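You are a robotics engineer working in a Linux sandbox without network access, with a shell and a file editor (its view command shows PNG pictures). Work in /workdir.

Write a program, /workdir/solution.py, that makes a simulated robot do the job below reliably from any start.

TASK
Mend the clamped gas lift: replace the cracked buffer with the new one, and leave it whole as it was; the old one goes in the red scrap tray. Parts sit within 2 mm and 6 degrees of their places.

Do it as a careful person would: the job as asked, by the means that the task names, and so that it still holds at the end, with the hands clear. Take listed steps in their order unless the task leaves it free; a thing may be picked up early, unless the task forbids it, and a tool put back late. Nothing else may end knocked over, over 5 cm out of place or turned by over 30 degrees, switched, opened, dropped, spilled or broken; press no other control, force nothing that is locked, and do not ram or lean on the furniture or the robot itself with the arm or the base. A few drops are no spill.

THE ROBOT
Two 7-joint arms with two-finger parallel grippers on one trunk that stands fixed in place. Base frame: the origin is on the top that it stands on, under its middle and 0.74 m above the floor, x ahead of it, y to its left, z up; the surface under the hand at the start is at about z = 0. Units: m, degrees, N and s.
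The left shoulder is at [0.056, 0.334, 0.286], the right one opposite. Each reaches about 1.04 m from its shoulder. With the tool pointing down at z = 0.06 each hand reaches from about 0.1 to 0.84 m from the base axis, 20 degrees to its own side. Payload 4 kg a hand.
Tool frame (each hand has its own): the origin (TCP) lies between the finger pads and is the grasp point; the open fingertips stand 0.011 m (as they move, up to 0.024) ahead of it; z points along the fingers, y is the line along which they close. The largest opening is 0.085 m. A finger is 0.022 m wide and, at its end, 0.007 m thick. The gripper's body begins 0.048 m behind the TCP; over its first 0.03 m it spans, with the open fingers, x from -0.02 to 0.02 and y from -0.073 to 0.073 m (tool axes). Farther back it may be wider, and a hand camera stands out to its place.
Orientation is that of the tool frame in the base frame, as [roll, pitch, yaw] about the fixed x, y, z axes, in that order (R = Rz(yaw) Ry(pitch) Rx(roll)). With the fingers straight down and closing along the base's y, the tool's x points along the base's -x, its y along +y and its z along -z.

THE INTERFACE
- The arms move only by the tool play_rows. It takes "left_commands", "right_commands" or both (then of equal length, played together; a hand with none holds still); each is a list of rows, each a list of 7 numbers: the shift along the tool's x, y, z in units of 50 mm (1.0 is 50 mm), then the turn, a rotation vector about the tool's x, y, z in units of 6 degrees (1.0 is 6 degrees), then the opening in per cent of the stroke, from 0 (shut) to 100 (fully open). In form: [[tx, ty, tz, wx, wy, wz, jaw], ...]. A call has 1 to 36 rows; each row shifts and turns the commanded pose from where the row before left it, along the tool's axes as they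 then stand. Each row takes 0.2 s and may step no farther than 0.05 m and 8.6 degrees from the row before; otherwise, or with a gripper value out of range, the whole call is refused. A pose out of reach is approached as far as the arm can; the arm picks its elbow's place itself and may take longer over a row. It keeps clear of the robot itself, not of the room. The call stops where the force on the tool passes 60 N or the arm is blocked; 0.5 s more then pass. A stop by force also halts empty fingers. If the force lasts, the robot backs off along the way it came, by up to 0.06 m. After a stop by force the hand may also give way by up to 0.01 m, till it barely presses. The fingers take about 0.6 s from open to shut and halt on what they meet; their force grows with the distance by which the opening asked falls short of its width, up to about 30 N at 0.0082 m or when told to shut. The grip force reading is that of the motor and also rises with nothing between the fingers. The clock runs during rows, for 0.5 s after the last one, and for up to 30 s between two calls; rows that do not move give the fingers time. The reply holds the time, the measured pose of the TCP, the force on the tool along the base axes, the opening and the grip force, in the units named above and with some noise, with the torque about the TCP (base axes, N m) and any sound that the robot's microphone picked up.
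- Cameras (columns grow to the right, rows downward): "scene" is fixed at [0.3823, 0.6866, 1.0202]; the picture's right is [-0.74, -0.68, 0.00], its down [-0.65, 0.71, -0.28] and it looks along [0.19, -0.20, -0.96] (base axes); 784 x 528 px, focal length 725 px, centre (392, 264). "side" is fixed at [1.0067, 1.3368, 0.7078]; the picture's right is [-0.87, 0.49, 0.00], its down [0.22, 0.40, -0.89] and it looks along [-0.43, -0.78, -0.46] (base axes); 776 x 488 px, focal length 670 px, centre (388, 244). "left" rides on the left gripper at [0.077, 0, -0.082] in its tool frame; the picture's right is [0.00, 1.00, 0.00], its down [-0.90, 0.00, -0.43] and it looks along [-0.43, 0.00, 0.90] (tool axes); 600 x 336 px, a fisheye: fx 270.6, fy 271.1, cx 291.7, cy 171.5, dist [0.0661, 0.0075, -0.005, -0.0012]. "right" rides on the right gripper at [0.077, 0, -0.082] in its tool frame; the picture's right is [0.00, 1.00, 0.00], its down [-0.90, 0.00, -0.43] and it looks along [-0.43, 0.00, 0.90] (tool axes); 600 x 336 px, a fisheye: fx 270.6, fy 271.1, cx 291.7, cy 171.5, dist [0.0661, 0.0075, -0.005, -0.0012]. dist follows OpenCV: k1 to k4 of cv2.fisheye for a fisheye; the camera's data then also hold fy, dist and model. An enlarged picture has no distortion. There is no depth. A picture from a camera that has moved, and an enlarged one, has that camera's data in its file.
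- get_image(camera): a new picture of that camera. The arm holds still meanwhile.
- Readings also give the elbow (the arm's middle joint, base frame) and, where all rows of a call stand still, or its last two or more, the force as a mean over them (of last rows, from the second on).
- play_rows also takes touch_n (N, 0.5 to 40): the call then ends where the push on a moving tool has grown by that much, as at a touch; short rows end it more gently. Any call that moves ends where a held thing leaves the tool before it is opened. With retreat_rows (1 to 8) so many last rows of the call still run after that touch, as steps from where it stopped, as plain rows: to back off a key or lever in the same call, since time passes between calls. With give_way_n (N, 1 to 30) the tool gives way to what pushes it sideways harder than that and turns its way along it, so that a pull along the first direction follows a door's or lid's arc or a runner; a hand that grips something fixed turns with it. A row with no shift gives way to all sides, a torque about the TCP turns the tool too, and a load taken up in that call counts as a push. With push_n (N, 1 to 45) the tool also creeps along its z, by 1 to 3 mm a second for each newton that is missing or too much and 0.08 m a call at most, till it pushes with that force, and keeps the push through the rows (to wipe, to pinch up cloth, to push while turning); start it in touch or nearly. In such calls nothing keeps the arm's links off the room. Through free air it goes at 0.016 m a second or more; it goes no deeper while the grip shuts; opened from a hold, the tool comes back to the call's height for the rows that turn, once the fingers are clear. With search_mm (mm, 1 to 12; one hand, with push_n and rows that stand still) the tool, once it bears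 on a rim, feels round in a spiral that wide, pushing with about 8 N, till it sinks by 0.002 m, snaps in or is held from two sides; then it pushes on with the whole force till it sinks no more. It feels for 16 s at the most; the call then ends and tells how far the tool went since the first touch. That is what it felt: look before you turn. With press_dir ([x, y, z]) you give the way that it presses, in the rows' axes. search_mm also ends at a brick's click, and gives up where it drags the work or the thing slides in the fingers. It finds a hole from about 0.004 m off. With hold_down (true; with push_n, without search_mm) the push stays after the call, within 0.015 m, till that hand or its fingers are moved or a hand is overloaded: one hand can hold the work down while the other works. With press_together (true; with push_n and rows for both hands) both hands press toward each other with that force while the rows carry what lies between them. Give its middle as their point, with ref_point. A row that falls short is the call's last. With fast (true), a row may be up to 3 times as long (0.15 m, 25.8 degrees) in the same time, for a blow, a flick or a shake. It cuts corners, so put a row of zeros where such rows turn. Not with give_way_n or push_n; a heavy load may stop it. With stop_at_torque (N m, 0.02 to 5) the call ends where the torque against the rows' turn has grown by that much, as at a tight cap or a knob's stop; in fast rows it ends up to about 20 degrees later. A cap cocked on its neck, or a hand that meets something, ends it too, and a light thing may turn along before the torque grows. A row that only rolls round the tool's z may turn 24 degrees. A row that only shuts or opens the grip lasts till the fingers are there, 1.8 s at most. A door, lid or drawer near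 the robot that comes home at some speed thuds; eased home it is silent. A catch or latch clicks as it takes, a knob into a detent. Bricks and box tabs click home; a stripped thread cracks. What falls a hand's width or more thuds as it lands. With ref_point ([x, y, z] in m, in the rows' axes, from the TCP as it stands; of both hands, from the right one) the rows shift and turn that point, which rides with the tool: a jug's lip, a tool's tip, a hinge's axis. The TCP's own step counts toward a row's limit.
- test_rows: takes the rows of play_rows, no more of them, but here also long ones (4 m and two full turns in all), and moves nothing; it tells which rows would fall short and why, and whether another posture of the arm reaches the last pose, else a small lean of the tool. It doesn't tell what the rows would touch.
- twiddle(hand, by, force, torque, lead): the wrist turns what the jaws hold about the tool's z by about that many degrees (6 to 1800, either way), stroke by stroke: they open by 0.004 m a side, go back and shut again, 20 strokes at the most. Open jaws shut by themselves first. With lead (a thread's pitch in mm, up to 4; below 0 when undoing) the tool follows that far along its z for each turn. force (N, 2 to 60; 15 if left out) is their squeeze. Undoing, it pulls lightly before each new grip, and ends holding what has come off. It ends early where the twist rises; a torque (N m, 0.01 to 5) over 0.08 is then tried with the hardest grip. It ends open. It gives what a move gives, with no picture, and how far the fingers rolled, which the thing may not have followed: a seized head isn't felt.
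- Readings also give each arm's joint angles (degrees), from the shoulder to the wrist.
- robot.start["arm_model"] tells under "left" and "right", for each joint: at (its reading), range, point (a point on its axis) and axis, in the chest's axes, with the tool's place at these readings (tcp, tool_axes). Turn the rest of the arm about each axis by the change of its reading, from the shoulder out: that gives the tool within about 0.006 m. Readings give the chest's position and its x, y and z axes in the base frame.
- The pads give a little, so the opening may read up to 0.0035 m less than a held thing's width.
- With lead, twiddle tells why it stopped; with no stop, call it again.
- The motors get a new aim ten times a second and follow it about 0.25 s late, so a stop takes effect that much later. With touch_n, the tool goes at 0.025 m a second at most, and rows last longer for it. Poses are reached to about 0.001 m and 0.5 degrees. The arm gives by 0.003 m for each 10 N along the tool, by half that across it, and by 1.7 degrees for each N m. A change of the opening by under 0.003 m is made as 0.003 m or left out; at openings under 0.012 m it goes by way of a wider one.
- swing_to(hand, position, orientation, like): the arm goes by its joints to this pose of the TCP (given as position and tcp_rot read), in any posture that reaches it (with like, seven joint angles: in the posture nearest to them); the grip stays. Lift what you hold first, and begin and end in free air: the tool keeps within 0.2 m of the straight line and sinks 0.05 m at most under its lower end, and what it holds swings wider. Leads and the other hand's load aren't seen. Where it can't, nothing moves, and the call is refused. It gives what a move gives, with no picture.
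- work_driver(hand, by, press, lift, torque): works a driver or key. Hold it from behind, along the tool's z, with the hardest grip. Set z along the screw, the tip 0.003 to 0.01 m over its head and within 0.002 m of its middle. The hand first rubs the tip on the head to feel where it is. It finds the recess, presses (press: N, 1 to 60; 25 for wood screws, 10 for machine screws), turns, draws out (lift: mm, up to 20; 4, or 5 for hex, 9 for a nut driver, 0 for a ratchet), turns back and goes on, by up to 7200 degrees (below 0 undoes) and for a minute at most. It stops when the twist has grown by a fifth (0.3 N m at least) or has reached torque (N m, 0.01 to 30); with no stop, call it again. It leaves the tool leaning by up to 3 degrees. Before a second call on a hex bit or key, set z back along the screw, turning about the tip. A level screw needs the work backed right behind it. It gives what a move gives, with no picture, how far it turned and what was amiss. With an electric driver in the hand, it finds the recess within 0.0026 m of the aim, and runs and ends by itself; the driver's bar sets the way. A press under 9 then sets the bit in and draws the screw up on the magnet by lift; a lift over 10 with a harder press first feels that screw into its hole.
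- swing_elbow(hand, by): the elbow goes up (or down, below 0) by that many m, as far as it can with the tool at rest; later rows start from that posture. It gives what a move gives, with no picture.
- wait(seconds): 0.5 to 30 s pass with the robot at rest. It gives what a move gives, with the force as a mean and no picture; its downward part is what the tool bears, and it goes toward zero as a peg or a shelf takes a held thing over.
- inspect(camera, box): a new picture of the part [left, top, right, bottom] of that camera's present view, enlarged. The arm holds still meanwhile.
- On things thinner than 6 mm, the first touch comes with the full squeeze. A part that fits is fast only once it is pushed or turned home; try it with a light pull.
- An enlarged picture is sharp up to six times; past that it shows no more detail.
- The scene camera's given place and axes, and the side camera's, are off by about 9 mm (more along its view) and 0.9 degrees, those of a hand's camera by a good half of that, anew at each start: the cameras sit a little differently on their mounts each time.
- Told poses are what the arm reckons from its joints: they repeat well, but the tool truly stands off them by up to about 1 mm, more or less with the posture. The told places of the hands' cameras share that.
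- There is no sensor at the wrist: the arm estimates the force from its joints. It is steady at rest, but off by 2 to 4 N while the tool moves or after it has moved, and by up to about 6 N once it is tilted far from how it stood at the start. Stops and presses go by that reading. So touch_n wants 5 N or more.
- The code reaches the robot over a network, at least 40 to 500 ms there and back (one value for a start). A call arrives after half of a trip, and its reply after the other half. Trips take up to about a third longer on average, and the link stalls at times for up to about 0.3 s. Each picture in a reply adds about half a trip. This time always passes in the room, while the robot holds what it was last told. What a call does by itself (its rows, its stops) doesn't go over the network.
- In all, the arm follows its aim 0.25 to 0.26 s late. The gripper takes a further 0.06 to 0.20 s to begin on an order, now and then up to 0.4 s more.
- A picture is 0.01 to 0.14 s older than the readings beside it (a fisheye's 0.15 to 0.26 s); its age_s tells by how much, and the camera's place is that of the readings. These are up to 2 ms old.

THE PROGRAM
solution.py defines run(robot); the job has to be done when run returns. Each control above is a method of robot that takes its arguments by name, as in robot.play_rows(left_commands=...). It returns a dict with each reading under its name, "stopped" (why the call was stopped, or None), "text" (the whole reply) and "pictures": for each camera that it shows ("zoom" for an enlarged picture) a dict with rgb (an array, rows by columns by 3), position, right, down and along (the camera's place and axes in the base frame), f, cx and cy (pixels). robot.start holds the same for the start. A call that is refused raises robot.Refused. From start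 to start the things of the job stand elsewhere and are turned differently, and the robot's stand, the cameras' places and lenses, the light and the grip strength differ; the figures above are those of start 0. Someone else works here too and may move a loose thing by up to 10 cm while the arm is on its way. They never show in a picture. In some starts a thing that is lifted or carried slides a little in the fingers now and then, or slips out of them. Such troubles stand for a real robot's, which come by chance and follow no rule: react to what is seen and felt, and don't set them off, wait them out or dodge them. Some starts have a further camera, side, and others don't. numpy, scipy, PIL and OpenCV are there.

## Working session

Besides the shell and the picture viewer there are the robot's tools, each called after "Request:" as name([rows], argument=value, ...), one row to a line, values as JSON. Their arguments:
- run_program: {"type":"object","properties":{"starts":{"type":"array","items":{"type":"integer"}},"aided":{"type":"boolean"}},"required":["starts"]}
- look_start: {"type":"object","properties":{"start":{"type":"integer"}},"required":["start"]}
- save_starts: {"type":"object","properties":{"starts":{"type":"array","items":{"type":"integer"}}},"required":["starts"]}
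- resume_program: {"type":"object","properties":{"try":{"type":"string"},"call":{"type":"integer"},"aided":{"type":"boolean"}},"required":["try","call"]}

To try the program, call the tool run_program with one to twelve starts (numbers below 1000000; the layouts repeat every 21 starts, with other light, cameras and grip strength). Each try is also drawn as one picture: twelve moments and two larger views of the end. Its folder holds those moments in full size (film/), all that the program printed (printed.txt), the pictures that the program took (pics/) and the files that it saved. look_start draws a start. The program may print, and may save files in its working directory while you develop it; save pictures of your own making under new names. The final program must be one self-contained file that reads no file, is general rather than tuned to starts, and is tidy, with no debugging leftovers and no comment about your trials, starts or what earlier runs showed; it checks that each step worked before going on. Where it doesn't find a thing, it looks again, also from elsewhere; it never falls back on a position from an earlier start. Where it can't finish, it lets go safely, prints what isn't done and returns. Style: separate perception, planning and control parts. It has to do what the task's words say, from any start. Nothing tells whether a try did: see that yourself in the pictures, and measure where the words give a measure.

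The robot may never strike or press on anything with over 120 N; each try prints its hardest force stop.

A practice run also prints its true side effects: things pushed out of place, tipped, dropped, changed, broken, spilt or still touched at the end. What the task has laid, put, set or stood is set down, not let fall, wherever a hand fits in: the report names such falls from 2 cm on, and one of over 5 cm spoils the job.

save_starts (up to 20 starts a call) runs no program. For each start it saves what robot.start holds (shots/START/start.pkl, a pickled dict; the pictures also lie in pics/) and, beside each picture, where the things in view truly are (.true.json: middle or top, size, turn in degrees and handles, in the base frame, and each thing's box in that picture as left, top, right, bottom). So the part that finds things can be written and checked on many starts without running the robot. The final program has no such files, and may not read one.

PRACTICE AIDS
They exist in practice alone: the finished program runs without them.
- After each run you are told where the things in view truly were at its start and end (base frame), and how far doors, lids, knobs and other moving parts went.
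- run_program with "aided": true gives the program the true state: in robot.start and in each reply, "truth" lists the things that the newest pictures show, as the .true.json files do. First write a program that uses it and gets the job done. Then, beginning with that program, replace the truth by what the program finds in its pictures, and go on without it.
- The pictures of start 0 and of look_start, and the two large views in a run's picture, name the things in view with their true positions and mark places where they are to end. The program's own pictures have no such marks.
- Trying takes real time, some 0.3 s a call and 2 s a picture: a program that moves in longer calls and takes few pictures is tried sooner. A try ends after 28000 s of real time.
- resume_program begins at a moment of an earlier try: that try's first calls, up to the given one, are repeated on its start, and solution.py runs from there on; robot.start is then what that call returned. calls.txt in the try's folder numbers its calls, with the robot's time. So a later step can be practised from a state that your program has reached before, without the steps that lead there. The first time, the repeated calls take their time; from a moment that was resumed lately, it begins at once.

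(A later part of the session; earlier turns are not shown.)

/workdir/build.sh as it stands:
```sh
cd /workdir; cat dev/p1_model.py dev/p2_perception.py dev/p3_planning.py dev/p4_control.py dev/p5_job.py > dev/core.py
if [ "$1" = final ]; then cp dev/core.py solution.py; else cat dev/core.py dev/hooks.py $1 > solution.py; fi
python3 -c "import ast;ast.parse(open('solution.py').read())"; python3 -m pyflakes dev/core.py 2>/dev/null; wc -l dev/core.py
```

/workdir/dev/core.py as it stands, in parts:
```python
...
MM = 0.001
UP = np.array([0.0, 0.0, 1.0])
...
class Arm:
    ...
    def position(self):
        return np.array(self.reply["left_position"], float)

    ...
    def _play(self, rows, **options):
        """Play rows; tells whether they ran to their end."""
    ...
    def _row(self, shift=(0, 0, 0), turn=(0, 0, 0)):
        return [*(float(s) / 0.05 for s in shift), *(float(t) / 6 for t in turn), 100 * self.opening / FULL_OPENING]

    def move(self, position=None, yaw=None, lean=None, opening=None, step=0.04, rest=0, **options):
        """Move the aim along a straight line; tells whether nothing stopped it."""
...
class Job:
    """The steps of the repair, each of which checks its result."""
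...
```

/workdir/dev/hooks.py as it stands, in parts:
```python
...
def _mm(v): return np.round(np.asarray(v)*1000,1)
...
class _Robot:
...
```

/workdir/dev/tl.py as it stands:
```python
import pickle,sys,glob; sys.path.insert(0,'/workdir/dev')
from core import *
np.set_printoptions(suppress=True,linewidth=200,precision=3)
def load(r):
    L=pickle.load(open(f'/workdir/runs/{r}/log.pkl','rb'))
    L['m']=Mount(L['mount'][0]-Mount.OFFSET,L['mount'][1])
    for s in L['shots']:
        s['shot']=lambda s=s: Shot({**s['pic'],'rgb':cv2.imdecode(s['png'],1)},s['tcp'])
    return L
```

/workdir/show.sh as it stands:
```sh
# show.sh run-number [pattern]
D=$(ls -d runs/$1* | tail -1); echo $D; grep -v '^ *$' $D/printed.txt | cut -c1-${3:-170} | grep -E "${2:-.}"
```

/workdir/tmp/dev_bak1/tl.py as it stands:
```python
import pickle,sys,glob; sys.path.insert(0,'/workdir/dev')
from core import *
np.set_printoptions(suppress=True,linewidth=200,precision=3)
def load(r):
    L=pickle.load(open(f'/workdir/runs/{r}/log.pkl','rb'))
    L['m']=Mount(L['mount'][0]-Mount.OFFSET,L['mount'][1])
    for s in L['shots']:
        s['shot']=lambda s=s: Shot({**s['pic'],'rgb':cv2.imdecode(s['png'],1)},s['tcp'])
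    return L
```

```bash
cd /workdir; ls runs/031_start15/pics | head -20; ls shots/0/pics shots/0; python3 - <<'EOF'
import json
d=json.load(open('/workdir/shots/0/pics/000_scene.true.json')) if __import__('os').path.exists('/workdir/shots/0/pics/000_scene.true.json') else None
print(d)
EOF
cd dev; python3 - <<'EOF'
from tl import *
L=load('031_start6'); ims=[]
for s in L['shots']:
    if 'wide_shot' in s['why'] or 'survey' in s['why']:
        if s['tcp'][1]>0.53 or len(ims)<2:
            ims.append(s['shot']().picture['rgb'][...,::-1]); print(s['n'],s['tcp'])
ims=ims[:6]
while len(ims)%2: ims.append(ims[0]*0)
cv2.imwrite('/workdir/tmp/a.png',cv2.resize(np.vstack([np.hstack(ims[i:i+2]) for i in range(0,len(ims),2)]),None,fx=1.3,fy=1.3,interpolation=cv2.INTER_CUBIC))
EOF
```

```text
000_left.json
000_left.png
000_right.json
000_right.png
000_scene.json
000_scene.png
000_side.json
000_side.png
002_left.json
002_left.png
003_zoom.json
003_zoom.png
006_zoom.json
006_zoom.png
010_zoom.json
010_zoom.png
012_zoom.json
012_zoom.png
015_zoom.json
015_zoom.png
shots/0:
pics
start.pkl

shots/0/pics:
000_left.json
000_left.png
000_left.true.json
000_right.json
000_right.png
000_right.true.json
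000_scene.json
000_scene.png
000_scene.true.json
000_side.json
000_side.png
000_side.true.json
{'time_s': 0.0, 'things': [{'name': 'new buffer', 'centre': [0.555, 0.419, 0.008], 'size': [0.024, 0.024, 0.015], 'yaw': 96.0, 'tilt': 0, 'foot_top_z': [0.0, 0.015], 'box': [420, 241, 438, 259]}, {'name': 'outer sleeve', 'centre': [0.708, 0.508, 0.094], 'size': [0.05, 0.05, 0.115], 'yaw': -135.0, 'tilt': 0, 'foot_top_z': [0.037, 0.152], 'box': [277, 171, 324, 235]}, {'name': 'copper washer', 'centre': [0.708, 0.508, 0.153], 'size': [0.028, 0.028, 0.002], 'yaw': -135.0, 'tilt': 0, 'foot_top_z': [0.152, 0.154], 'box': [285, 176, 307, 197]}, {'name': 'retaining cap', 'centre': [0.708, 0.508, 0.163], 'size': [0.018, 0.018, 0.014], 'yaw': -135.0, 'tilt': 0, 'foot_top_z': [0.155, 0.17], 'box': [287, 175, 303, 192]}, {'name': 'scrap tray', 'top': [0.606, 0.536, 0.004], 'size': [0.106, 0.076], 'yaw': -151.0}]}
23 [0.446 0.438 0.32 ]
25 [0.572 0.472 0.319]
52 [0.582 0.542 0.208]
79 [0.63  0.584 0.207]
146 [0.657 0.661 0.207]
157 [0.657 0.66  0.207]
161 [0.68  0.603 0.207]
229 [0.629 0.584 0.207]
279 [0.582 0.541 0.207]
293 [0.583 0.542 0.207]
```

View /workdir/tmp/a.png

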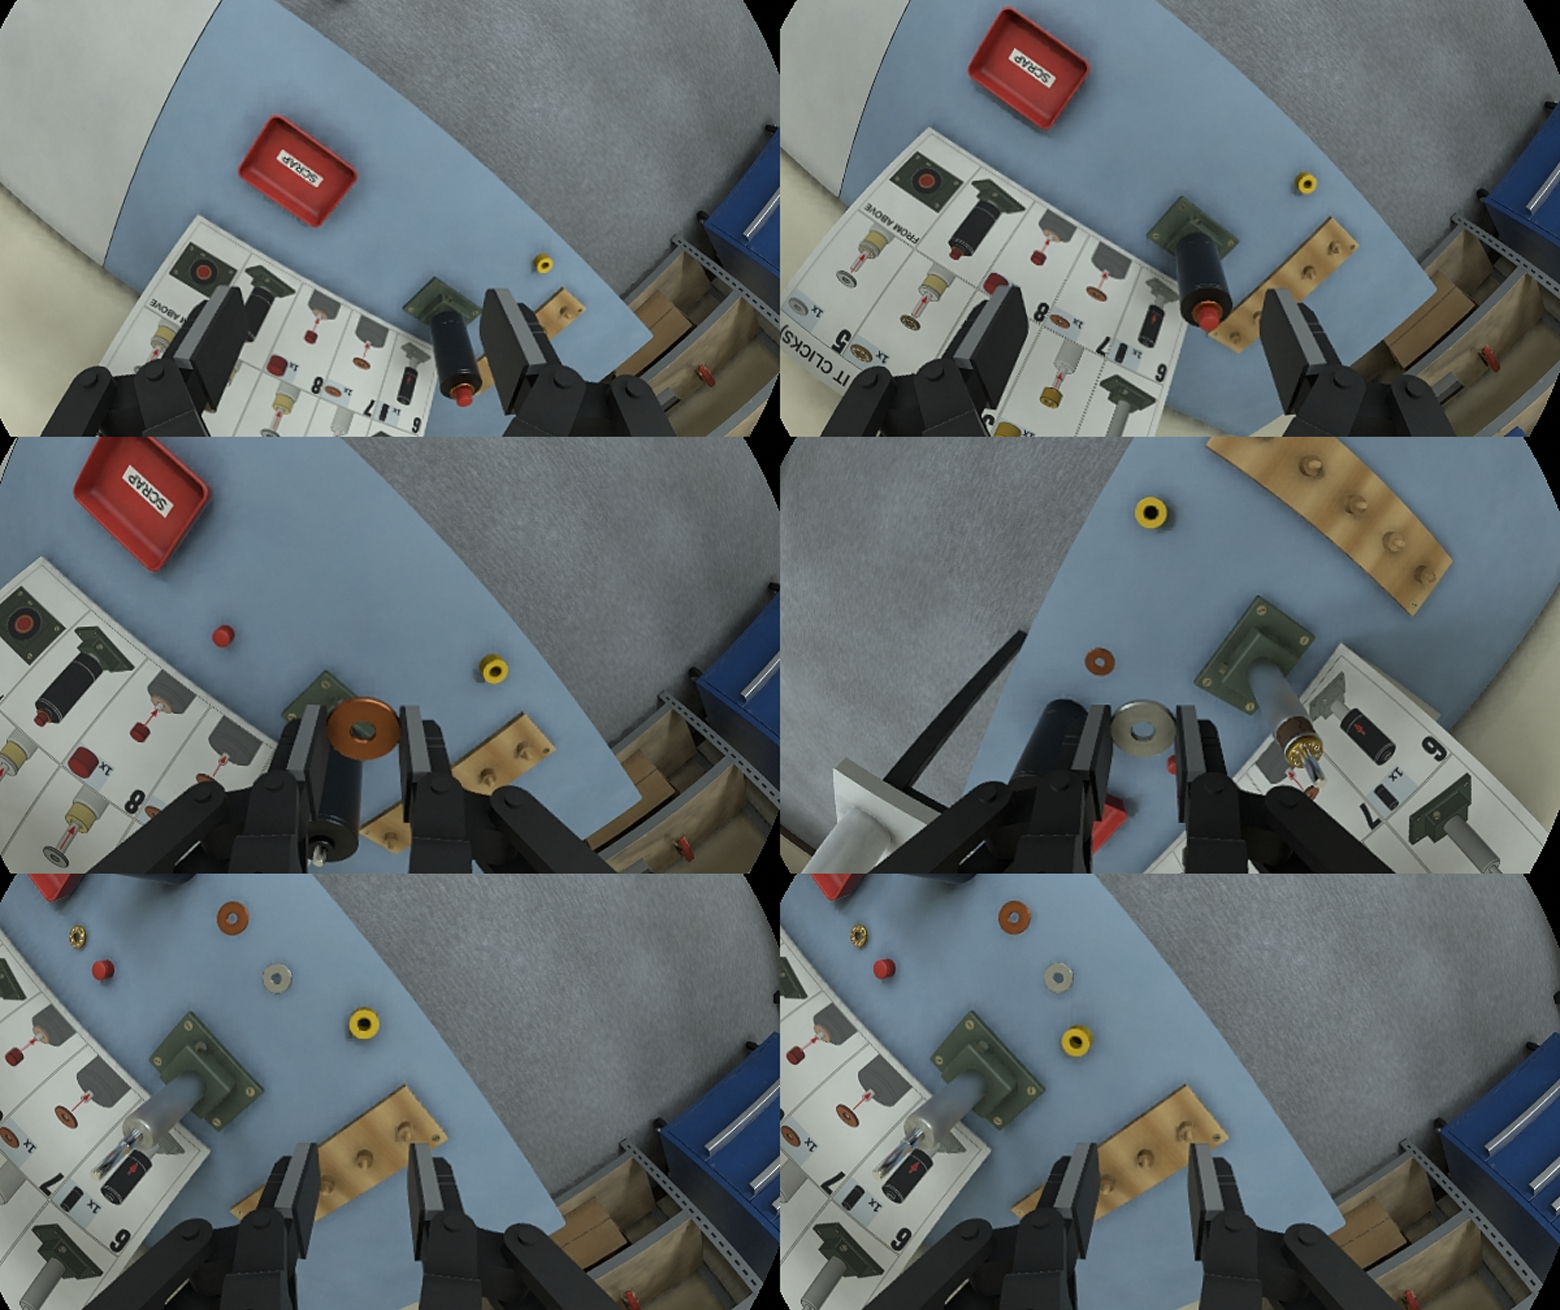

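```bash
cd /workdir; cat > dev/x1.py <<'EOF'


def run(robot):
    robot=_Robot(robot)
    job=Job(robot); arm=job.arm
    part=job.parts[4]; arm.opening=0.0191
    def tr(tag):
        r=robot.get_image(camera='left'); T=[t for t in r['truth'] if ('race' in t['name'] or 'cage' in t['name']) and t['centre'][2]>0.1]
        print(tag,'z',_mm(arm.position[2]),'F',arm.reply['left_force'],'w',arm.width,'g',arm.reply['left_grasp_force'],[(t['name'][:4],float(_mm(t['centre'])[2]),t.get('yaw'),t.get('tilt')) for t in T])
        return min(t['centre'][2] for t in T)>0.137
    up=arm.aim-0.014*UP; arm.move(up,step=0.006)
    def remedies():
        for k in range(4):
            arm._play([arm._row(turn=(0,0,24)),arm._row(turn=(0,0,-24))]); yield 'twist'
        for d in ([1.2,0,0],[-1.2,0,0],[0,1.2,0],[0,-1.2,0]):
            arm.move(up+np.array(d)*MM,rest=1); yield f'side{d}'
        arm.opening=0; arm._play([arm._row()]*3); yield 'squeeze'
    if tr('lift'):
        for tag in remedies():
            if not tr('   '+tag): break
    print(' '*2500)
EOF
sh build.sh dev/x1.py
```

```text
1355 dev/core.py
```

Request:
resume_program(try="031_start6", call=91, aided=true)

```text
start 6: the program ran to its end; ended at 180 s after 5 calls; force stops 0; side effects: gl cage is still touched; picture: runs/036_start6/film.png
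truly, at the start (base frame, m): new buffer middle [0.645, 0.654, 0.008], turned 101.0 degrees; outer sleeve middle [0.708, 0.508, 0.094], turned -135.0 degrees; copper washer middle [0.708, 0.508, 0.153], turned -135.0 degrees; retaining cap middle [0.708, 0.508, 0.163], turned -135.0 degrees; scrap tray top [0.474, 0.346, 0.004], turned -135.0 degrees; red scrap tray middle [0.474, 0.346, 0.013], turned -135.0 degrees
truly, at the end (base frame, m): new buffer middle [0.645, 0.654, 0.008], turned 101.0 degrees; bearing race middle [0.708, 0.508, 0.133], turned -164.0 degrees; ball cage middle [0.708, 0.509, 0.149], turned -136.0 degrees; bearing race middle [0.616, 0.578, 0.002], turned 128.0 degrees; outer sleeve middle [0.514, 0.482, 0.058], turned -132.0 degrees; copper washer middle [0.568, 0.537, 0.001], turned -128.0 degrees; retaining cap middle [0.612, 0.405, 0.007], turned -128.0 degrees; cracked buffer middle [0.708, 0.508, 0.123], turned -135.0 degrees; scrap tray top [0.474, 0.346, 0.004], turned -135.0 degrees; leaflet middle [0.727, 0.286, 0.133], turned -132.0 degrees; red scrap tray middle [0.474, 0.346, 0.013], turned -135.0 degrees
```

Request:
resume_program(try="031_start12", call=95, aided=true)

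```text
start 12: the program ran to its end; ended at 195 s after 7 calls; force stops 0; side effects: gl cage is still touched; picture: runs/037_start12/film.png
truly, at the start (base frame, m): new buffer middle [0.583, 0.404, 0.008], turned 111.0 degrees; outer sleeve middle [0.708, 0.508, 0.094], turned -135.0 degrees; copper washer middle [0.708, 0.508, 0.153], turned -135.0 degrees; retaining cap middle [0.708, 0.508, 0.163], turned -135.0 degrees; scrap tray top [0.474, 0.346, 0.004], turned -135.0 degrees; red scrap tray middle [0.474, 0.346, 0.013], turned -135.0 degrees
truly, at the end (base frame, m): new buffer middle [0.583, 0.404, 0.008], turned 111.0 degrees; bearing race middle [0.708, 0.508, 0.133], turned -151.0 degrees; ball cage middle [0.708, 0.508, 0.148], turned -134.0 degrees; bearing race middle [0.604, 0.585, 0.002], turned 146.0 degrees; outer sleeve middle [0.489, 0.469, 0.058], turned -133.0 degrees; copper washer middle [0.575, 0.465, 0.001], turned -180.0 degrees; retaining cap middle [0.568, 0.537, 0.007], turned 140.0 degrees; cracked buffer middle [0.708, 0.508, 0.123], turned -135.0 degrees; scrap tray top [0.474, 0.346, 0.004], turned -135.0 degrees; leaflet middle [0.724, 0.295, 0.133], turned -137.0 degrees; red scrap tray middle [0.474, 0.346, 0.013], turned -135.0 degrees
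```

Request:
resume_program(try="031_start15", call=91, aided=true)

```text
start 15: the program ran to its end; ended at 218 s after 21 calls; force stops 0; side effects: gl cage is still touched; picture: runs/038_start15/film.png
truly, at the start (base frame, m): new buffer middle [0.494, 0.481, 0.008], turned -172.0 degrees; outer sleeve middle [0.708, 0.508, 0.094], turned -135.0 degrees; copper washer middle [0.708, 0.508, 0.153], turned -135.0 degrees; retaining cap middle [0.708, 0.508, 0.163], turned -135.0 degrees; scrap tray top [0.581, 0.409, 0.004], turned -68.0 degrees
truly, at the end (base frame, m): new buffer middle [0.494, 0.481, 0.008], turned -172.0 degrees; bearing race middle [0.708, 0.508, 0.144], turned -135.0 degrees; ball cage middle [0.708, 0.508, 0.148], turned -135.0 degrees; bearing race middle [0.46, 0.429, 0.002], turned 104.0 degrees; outer sleeve middle [0.424, 0.296, 0.058], turned -156.0 degrees; copper washer middle [0.514, 0.296, 0.001], turned 146.0 degrees; retaining cap middle [0.568, 0.537, 0.007], turned 141.0 degrees; cracked buffer middle [0.708, 0.508, 0.123], turned -135.0 degrees; scrap tray top [0.581, 0.409, 0.004], turned -68.0 degrees; red scrap tray middle [0.581, 0.409, 0.013], turned -68.0 degrees; leaflet middle [0.73, 0.265, 0.133], turned -137.0 degrees
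```

Request:
resume_program(try="031_start5", call=137, aided=true)

```text
start 5: the program ran to its end; ended at 277 s after 21 calls; force stops 0; side effects: gl cage is still touched; picture: runs/039_start5/film.png
truly, at the start (base frame, m): new buffer middle [0.48, 0.482, 0.008], turned 168.0 degrees; outer sleeve middle [0.708, 0.508, 0.094], turned -135.0 degrees; copper washer middle [0.708, 0.508, 0.153], turned -135.0 degrees; retaining cap middle [0.708, 0.508, 0.163], turned -135.0 degrees; scrap tray top [0.582, 0.401, 0.004], turned -130.0 degrees; red scrap tray middle [0.582, 0.401, 0.013], turned -130.0 degrees
truly, at the end (base frame, m): new buffer middle [0.48, 0.482, 0.008], turned 168.0 degrees; bearing race middle [0.708, 0.508, 0.144], turned -120.0 degrees; ball cage middle [0.708, 0.508, 0.148], turned -120.0 degrees; bearing race middle [0.466, 0.416, 0.002], turned 164.0 degrees; outer sleeve middle [0.419, 0.254, 0.058], turned -163.0 degrees; copper washer middle [0.491, 0.315, 0.001], turned 133.0 degrees; retaining cap middle [0.567, 0.536, 0.007], turned 141.0 degrees; cracked buffer middle [0.708, 0.508, 0.123], turned -135.0 degrees; scrap tray top [0.582, 0.401, 0.004], turned -130.0 degrees; red scrap tray middle [0.582, 0.401, 0.013], turned -130.0 degrees; leaflet middle [0.686, 0.275, 0.133], turned -135.0 degrees
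```

```bash
cd /workdir; for r in 036 037 038 039; do sh show.sh $r . 200; done
```

```text
runs/036_start6
lift z 170.9 F [1.2, -0.3, 0.4] w 0.022 g 17.8 [('bear', 145.0, -136.0, 0), ('ball', 149.0, -136.0, 0)]
   twist z 171.3 F [0.6, -0.1, 0.9] w 0.0217 g 18.1 [('bear', 133.0, -164.0, 0), ('ball', 149.0, -136.0, 0)]
runs/037_start12
lift z 170.9 F [0.8, 0.8, 1.5] w 0.0216 g 17.9 [('bear', 144.0, -135.0, 0), ('ball', 148.0, -135.0, 0)]
   twist z 171.3 F [0.2, 0.0, 1.1] w 0.0216 g 18.9 [('bear', 143.0, -134.0, 10), ('ball', 148.0, -135.0, 0)]
   twist z 170.9 F [0.7, 1.7, 2.0] w 0.0216 g 18.3 [('bear', 133.0, -151.0, 0), ('ball', 148.0, -134.0, 0)]
runs/038_start15
lift z 172.0 F [-1.2, 0.3, 0.6] w 0.0215 g 17.5 [('bear', 144.0, -135.0, 1), ('ball', 148.0, -135.0, 0)]
   twist z 171.7 F [0.5, 0.2, -1.2] w 0.0215 g 17.6 [('bear', 144.0, -135.0, 0), ('ball', 148.0, -135.0, 0)]
   twist z 172.2 F [0.0, 0.2, 0.8] w 0.0215 g 18.3 [('bear', 144.0, -135.0, 0), ('ball', 148.0, -135.0, 0)]
   twist z 172.3 F [1.2, -1.6, -0.8] w 0.0215 g 17.8 [('bear', 144.0, -135.0, 0), ('ball', 148.0, -135.0, 0)]
   twist z 172.0 F [1.7, 0.7, -0.8] w 0.0215 g 18.1 [('bear', 144.0, -135.0, 0), ('ball', 147.0, -135.0, 1)]
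   side[1.2, 0, 0] z 172.1 F [-1.0, 0.9, 0.1] w 0.0215 g 17.8 [('bear', 144.0, -135.0, 0), ('ball', 148.0, -135.0, 0)]
   side[-1.2, 0, 0] z 172.0 F [3.2, -0.2, -1.1] w 0.0215 g 18.2 [('bear', 144.0, -135.0, 0), ('ball', 147.0, -135.0, 1)]
   side[0, 1.2, 0] z 172.0 F [1.0, -2.3, -0.4] w 0.0215 g 17.5 [('bear', 144.0, -135.0, 1), ('ball', 147.0, -135.0, 1)]
   side[0, -1.2, 0] z 171.8 F [1.0, 0.7, -1.3] w 0.0215 g 18.0 [('bear', 143.0, -135.0, 0), ('ball', 147.0, -135.0, 0)]
   squeeze z 172.2 F [1.0, 2.4, -2.0] w 0.0215 g 37.4 [('bear', 144.0, -135.0, 0), ('ball', 148.0, -135.0, 0)]
runs/039_start5
lift z 170.5 F [-2.1, 0.6, 0.8] w 0.0204 g 18.1 [('bear', 144.0, -119.0, 0), ('ball', 148.0, -119.0, 0)]
   twist z 171.5 F [-2.4, 0.1, -0.2] w 0.0204 g 17.9 [('bear', 144.0, -120.0, 0), ('ball', 148.0, -120.0, 0)]
   twist z 171.4 F [-0.9, 0.2, 0.6] w 0.0204 g 17.5 [('bear', 144.0, -120.0, 0), ('ball', 148.0, -120.0, 1)]
   twist z 171.7 F [-1.3, -0.3, -0.1] w 0.0204 g 17.5 [('bear', 144.0, -119.0, 0), ('ball', 148.0, -119.0, 1)]
   twist z 171.1 F [0.3, -0.8, 1.7] w 0.0204 g 17.9 [('bear', 144.0, -120.0, 0), ('ball', 148.0, -120.0, 0)]
   side[1.2, 0, 0] z 171.0 F [-2.5, -1.1, 2.5] w 0.0204 g 18.1 [('bear', 144.0, -120.0, 0), ('ball', 148.0, -120.0, 0)]
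   side[-1.2, 0, 0] z 171.3 F [2.9, -0.3, 0.8] w 0.0204 g 17.7 [('bear', 144.0, -120.0, 0), ('ball', 148.0, -120.0, 1)]
   side[0, 1.2, 0] z 171.6 F [0.7, -2.4, 2.0] w 0.0204 g 17.4 [('bear', 144.0, -120.0, 0), ('ball', 148.0, -120.0, 0)]
   side[0, -1.2, 0] z 171.3 F [0.4, 0.7, 0.9] w 0.0204 g 17.4 [('bear', 144.0, -120.0, 0), ('ball', 148.0, -120.0, 0)]
   squeeze z 171.4 F [-0.2, 0.9, 1.9] w 0.0204 g 31.2 [('bear', 144.0, -120.0, 0), ('ball', 148.0, -120.0, 1)]
```

```bash
cd /workdir; cat build.sh; wc -l dev/p*.py dev/hooks.py; cat dev/p1_model.py; cat tmp/ed.py; cat tmp/f.sh; cat show.sh
```

```text
cd /workdir; cat dev/p1_model.py dev/p2_perception.py dev/p3_planning.py dev/p4_control.py dev/p5_job.py > dev/core.py
if [ "$1" = final ]; then cp dev/core.py solution.py; else cat dev/core.py dev/hooks.py $1 > solution.py; fi
python3 -c "import ast;ast.parse(open('solution.py').read())"; python3 -m pyflakes dev/core.py 2>/dev/null; wc -l dev/core.py
  241 dev/p1_model.py
  314 dev/p2_perception.py
  115 dev/p3_planning.py
  197 dev/p4_control.py
  488 dev/p5_job.py
   75 dev/hooks.py
 1430 total
"""Mend the clamped gas lift with the left arm.

The lift is taken apart from the top and each part is stood on a free place of
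the bench. The cracked buffer goes into the scrap tray, the new one onto the
rod, the other parts follow in reverse order, and the cap is pressed home.
All places are found in pictures. Lengths are in m and angles in degrees.
"""
from dataclasses import dataclass

import cv2
import numpy as np
from scipy.optimize import least_squares
from scipy.spatial.transform import Rotation

MM = 0.001
UP = np.array([0.0, 0.0, 1.0])


class Failure(Exception):
    """A step can't be finished."""


class Setback(Failure):
    """A step went wrong in a way that a new attempt may mend."""


# =============================================================================
# Model: the shapes of the hand and of the parts
# =============================================================================

SHOULDER = np.array([0.056, 0.334, 0.286])
UPPER_ARM, FOREARM, WRIST_TO_TCP = 0.421, 0.314, 0.31
FULL_OPENING = 0.085
SHUT_FINGERTIP = 0.0232


def facing(yaw, lean=0.0):
    """Tool axes with the fingers down, their tips leaning towards `yaw`, the camera behind."""
    turn = Rotation.from_euler("yz", [-lean, yaw], degrees=True)
    return turn.as_matrix() @ np.diag([-1.0, 1.0, -1.0])


def fingertip(opening):
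    """How far the fingertips stand ahead of the TCP at this opening."""
    return np.sqrt(0.0575 ** 2 - (opening / 2 - 0.0055) ** 2) - 0.033


def hand_boxes(opening):
    """The hand as boxes in the tool frame: x from, x to, |y| from, |y| to, foremost z."""
    half = opening / 2
    return np.array([
        [-0.011, 0.011, half, half + 0.010, fingertip(opening)],  # fingertips
        [-0.012, 0.012, 0.0, half + 0.017, 0.002],                # pads
        [-0.020, 0.020, 0.0, half + 0.036, -0.016],               # knuckles
        [-0.020, 0.020, 0.0, 0.073, -0.045],                      # body
        [-0.080, 0.040, 0.0, 0.045, -0.050],                      # palm and cable box
        [0.040, 0.105, 0.0, 0.035, -0.060],                       # camera
    ])


def flat_distance(a, b):
    """Distance seen from above."""
    return np.linalg.norm(np.asarray(a)[..., :2] - np.asarray(b)[:2], axis=-1)


def at_height(point, z):
    return np.array([point[0], point[1], z])


def circle(centre, radius, z, count=24):
    angle = np.linspace(0, 2 * np.pi, count, endpoint=False)
    return at_height(centre, z) + radius * np.column_stack([np.cos(angle), np.sin(angle), 0 * angle])


class Solid:
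    """A body of revolution about z, from anticlockwise (radius, height) outlines in mm."""

    GRAIN = 0.1 * MM

    def __init__(self, *outlines):
        self.outlines = [np.array(outline, float) * MM for outline in outlines]
        self.radius, self.height = np.vstack(self.outlines).max(axis=0)
        section = np.zeros((int(self.height / self.GRAIN) + 5, int(self.radius / self.GRAIN) + 5), np.uint8)
        for outline in self.outlines:
            cv2.fillPoly(section, [np.round(outline / self.GRAIN + [0, 2]).astype(np.int32)], 1)
        self.section = cv2.erode(section, np.ones((3, 3), np.uint8)).astype(bool)

    def edges(self, eye, spacing):
        """Points on the creases and contours that show from `eye`, and their tangents."""
        pieces = []
        for outline in self.outlines:
            sides = np.roll(outline, -1, axis=0) - outline
            normals = sides[:, ::-1] * [1, -1] / np.linalg.norm(sides, axis=1)[:, None]
            for i, (radius, z) in enumerate(outline):
                if radius == 0:
                    continue
                points = circle((0, 0), radius, z, max(16, int(2 * np.pi * radius / spacing)))
                outward = points * [1, 1, 0] / radius
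                sight = np.column_stack([outward @ eye - radius, np.full(len(points), eye[2] - z)])
                before, after = sight @ normals[i - 1] > 0, sight @ normals[i] > 0
                crease = normals[i - 1] @ normals[i] < 0.8
                shows = before | after if crease else before != after
                pieces.append((points[shows], np.cross(UP, outward[shows])))
                if sides[i, 0] == 0 and sides[i, 1] > 4 * MM and np.hypot(*eye[:2]) > 1.2 * radius:
                    pieces += self._flanks(radius, z, z + sides[i, 1], eye, spacing)
        points, tangents = (np.vstack(column) for column in zip(*pieces))
        shows = ~self._hides(points, eye)
        return points[shows], tangents[shows]

    @staticmethod
    def _flanks(radius, bottom, top, eye, spacing):
        heights = np.arange(bottom, top, spacing)[:, None]
        spread = np.arccos(radius / np.hypot(*eye[:2]))
        angles = np.arctan2(eye[1], eye[0]) + np.array([-spread, spread])
        return [([radius * np.cos(a), radius * np.sin(a), 0] + heights * UP, np.tile(UP, (len(heights), 1)))
                for a in angles]

    def _hides(self, points, eye):
        sight = (eye - points) / np.linalg.norm(eye - points, axis=1)[:, None]
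        path = points[:, None] + sight[:, None] * np.geomspace(0.3 * MM, 0.12, 60)[:, None]
        rows = np.clip(path[..., 2] / self.GRAIN + 2.5, 0, self.section.shape[0] - 1)
        columns = np.minimum(np.hypot(path[..., 0], path[..., 1]) / self.GRAIN + 0.5, self.section.shape[1] - 1)
        return self.section[rows.astype(int), columns.astype(int)].any(axis=1)


def ring(inner, outer, bottom, top, bevel, inner_bevel):
    """Outline of a ring with bevelled edges."""
    return [(inner + inner_bevel, bottom), (outer - bevel, bottom), (outer, bottom + bevel),
            (outer, top - bevel), (outer - bevel, top), (inner + inner_bevel, top),
            (inner, top - inner_bevel), (inner, bottom + inner_bevel)]


CAP = Solid([(0, 0), (8.5, 0), (9, 0.5), (9, 10.4), (8.75, 10.8), (9, 10.8), (9, 12.5), (8.6, 13.3), (7.7, 13.9),
             (5.5, 14.8), (0, 14.8)])
WASHER = Solid(ring(4.4, 14, 0, 2.5, 0.4, 0.4))
SLEEVE = Solid([(15, 0), (24.3, 0), (25, 0.7), (25, 108.8), (9, 108.8), (9, 114.2), (8.3, 114.9),
                (5.1, 114.9), (4.4, 114.2), (4.4, 105), (15, 105)])
RACE = Solid(ring(4.35, 12.55, 0, 3.1, 0.5, 0.4))
CAGE = Solid(ring(4.4, 11.05, 1.0, 4.2, 0.5, 0.3))
BUFFER = Solid(ring(5.5, 12.05, 0, 15.3, 0.6, 0.9))

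# Heights above the bench on the clamped lift.
ROD_TOP = 0.163
CAP_TOP = 0.1701
CAP_TRAVEL = 0.0015  # a cap that isn't pressed home stands this much higher

TRAY_SIZE = (0.12, 0.09)
TRAY_RIM = 0.025
TRAY_FLOOR = 0.004
TRAY_TONE = (1.05, -0.15, -0.8)


@dataclass(eq=False)
class Part:
    """A part of the lift: what it is like, how it is held and where it is."""

    name: str
    solid: Solid
    tone: tuple                   # its colour against the bench's, see `tones`
    seat: float                   # height of its underside on the lift
    pinch: float                  # height of the fingertips over its underside
    ledges: tuple = (ROD_TOP,)    # heights at which its underside can catch on the way down
    lean: float = 0.0             # lean of the hand that takes it
    soft: bool = False            # it squashes in the grip
    on_rod: bool = True
    place: np.ndarray = None      # where it last stood when off the rod

    @property
    def width(self):
        return 2 * self.solid.radius

    @property
    def thin(self):
        return self.solid.height < 0.006

    @property
    def opening(self):
        """Opening with which the fingers come down round it."""
        return self.width + (0.020 if self.solid is SLEEVE else 0.010)

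    @property
    def squeeze(self):
        """Opening with which it is held. A hard grip would squirt a thin part out."""
        return 0.865 * self.width if self.thin else 0.0


def lift_parts():
    """The parts of the lift from the top down, and then the new buffer."""
    return [
        Part("cap", CAP, (1.1, -0.26, -0.95), 0.1553, 0.004),
        Part("copper washer", WASHER, (0.7, -0.75, -0.5), 0.1517, -0.0025),
        Part("sleeve", SLEEVE, (0.17, -0.2, -1.25), 0.0367, 0.083, (ROD_TOP, 0.142, 0.115, 0.058), lean=15.0),
        Part("upper race", RACE, (0.2, -0.28, 0.0), 0.1389, -0.002),
        Part("ball cage", CAGE, (0.38, -1.05, -0.35), 0.1338, 0.0006),
        Part("lower race", RACE, (0.2, -0.28, 0.0), 0.1307, -0.0015),
        Part("cracked buffer", BUFFER, (0.38, -0.33, -0.75), 0.115, 0.004),
        Part("new buffer", BUFFER, (0.3, -1.33, 0.05), 0.115, 0.004, (ROD_TOP, 0.1307),
             soft=True, on_rod=False),
    ]


def outer_shape(parts):
    """The given parts as one solid, each on its seat."""
    return Solid(*[(outline + [0, part.seat]) / MM for part in parts for outline in part.solid.outlines])


@dataclass
class Tray:
    """Where the scrap tray stands."""

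    middle: np.ndarray
    turn: float

    def outside(self, points):
        """How far points lie outside its rim, seen from above; negative within it."""
        cosine, sine = np.cos(np.radians(self.turn)), np.sin(np.radians(self.turn))
        local = (points[..., :2] - self.middle[:2]) @ np.array([[cosine, -sine], [sine, cosine]])
        return (np.abs(local) - np.array(TRAY_SIZE) / 2).max(axis=-1)


@dataclass
class Grasp:
    """How a part lies in the fingers."""

    origin: np.ndarray  # the middle of its underside, in the tool frame
    lean: float         # lean of the hand at which it stands upright

    def tcp_for(self, place, yaw):
        """Where the TCP is when the part stands upright at `place`."""
        return place - facing(yaw, self.lean) @ self.origin


def planned_grasp(part, pinch, lean):
    """The grasp on a part's axis with the lowest corner of the fingertips `pinch` over its underside."""
    axes = facing(0, lean)
    slope = np.tan(np.radians(lean))
    corner = np.array([0.011, 0.0, fingertip(part.width)])
    ahead = min(max(0.011 - 0.02 * slope, 0.003), 0.25 * part.solid.height / max(slope, 1e-3))
    return Grasp(corner + axes.T @ [ahead, 0.0, -pinch], lean)


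def sub(path, old, new):
    s=open(path).read()
    assert s.count(old)==1, (path, old, s.count(old))
    open(path,'w').write(s.replace(old,new))
m,p,pl,c,j=['/workdir/dev/'+n for n in ('p1_model.py','p2_perception.py','p3_planning.py','p4_control.py','p5_job.py')]
h='/workdir/dev/hooks.py'
f () 
{ 
    grep -v '^ *$' runs/$1/printed.txt | sed 's/ q \[.*//; s/; the commanded pose is now the measured one//; s/ | [0-9]*,.*//' | cut -c1-150 | awk -F'[][]' -v a=$2 -v b=$3 '$2>=a && $2<=b'
}
# show.sh run-number [pattern]
D=$(ls -d runs/$1* | tail -1); echo $D; grep -v '^ *$' $D/printed.txt | cut -c1-${3:-170} | grep -E "${2:-.}"
```

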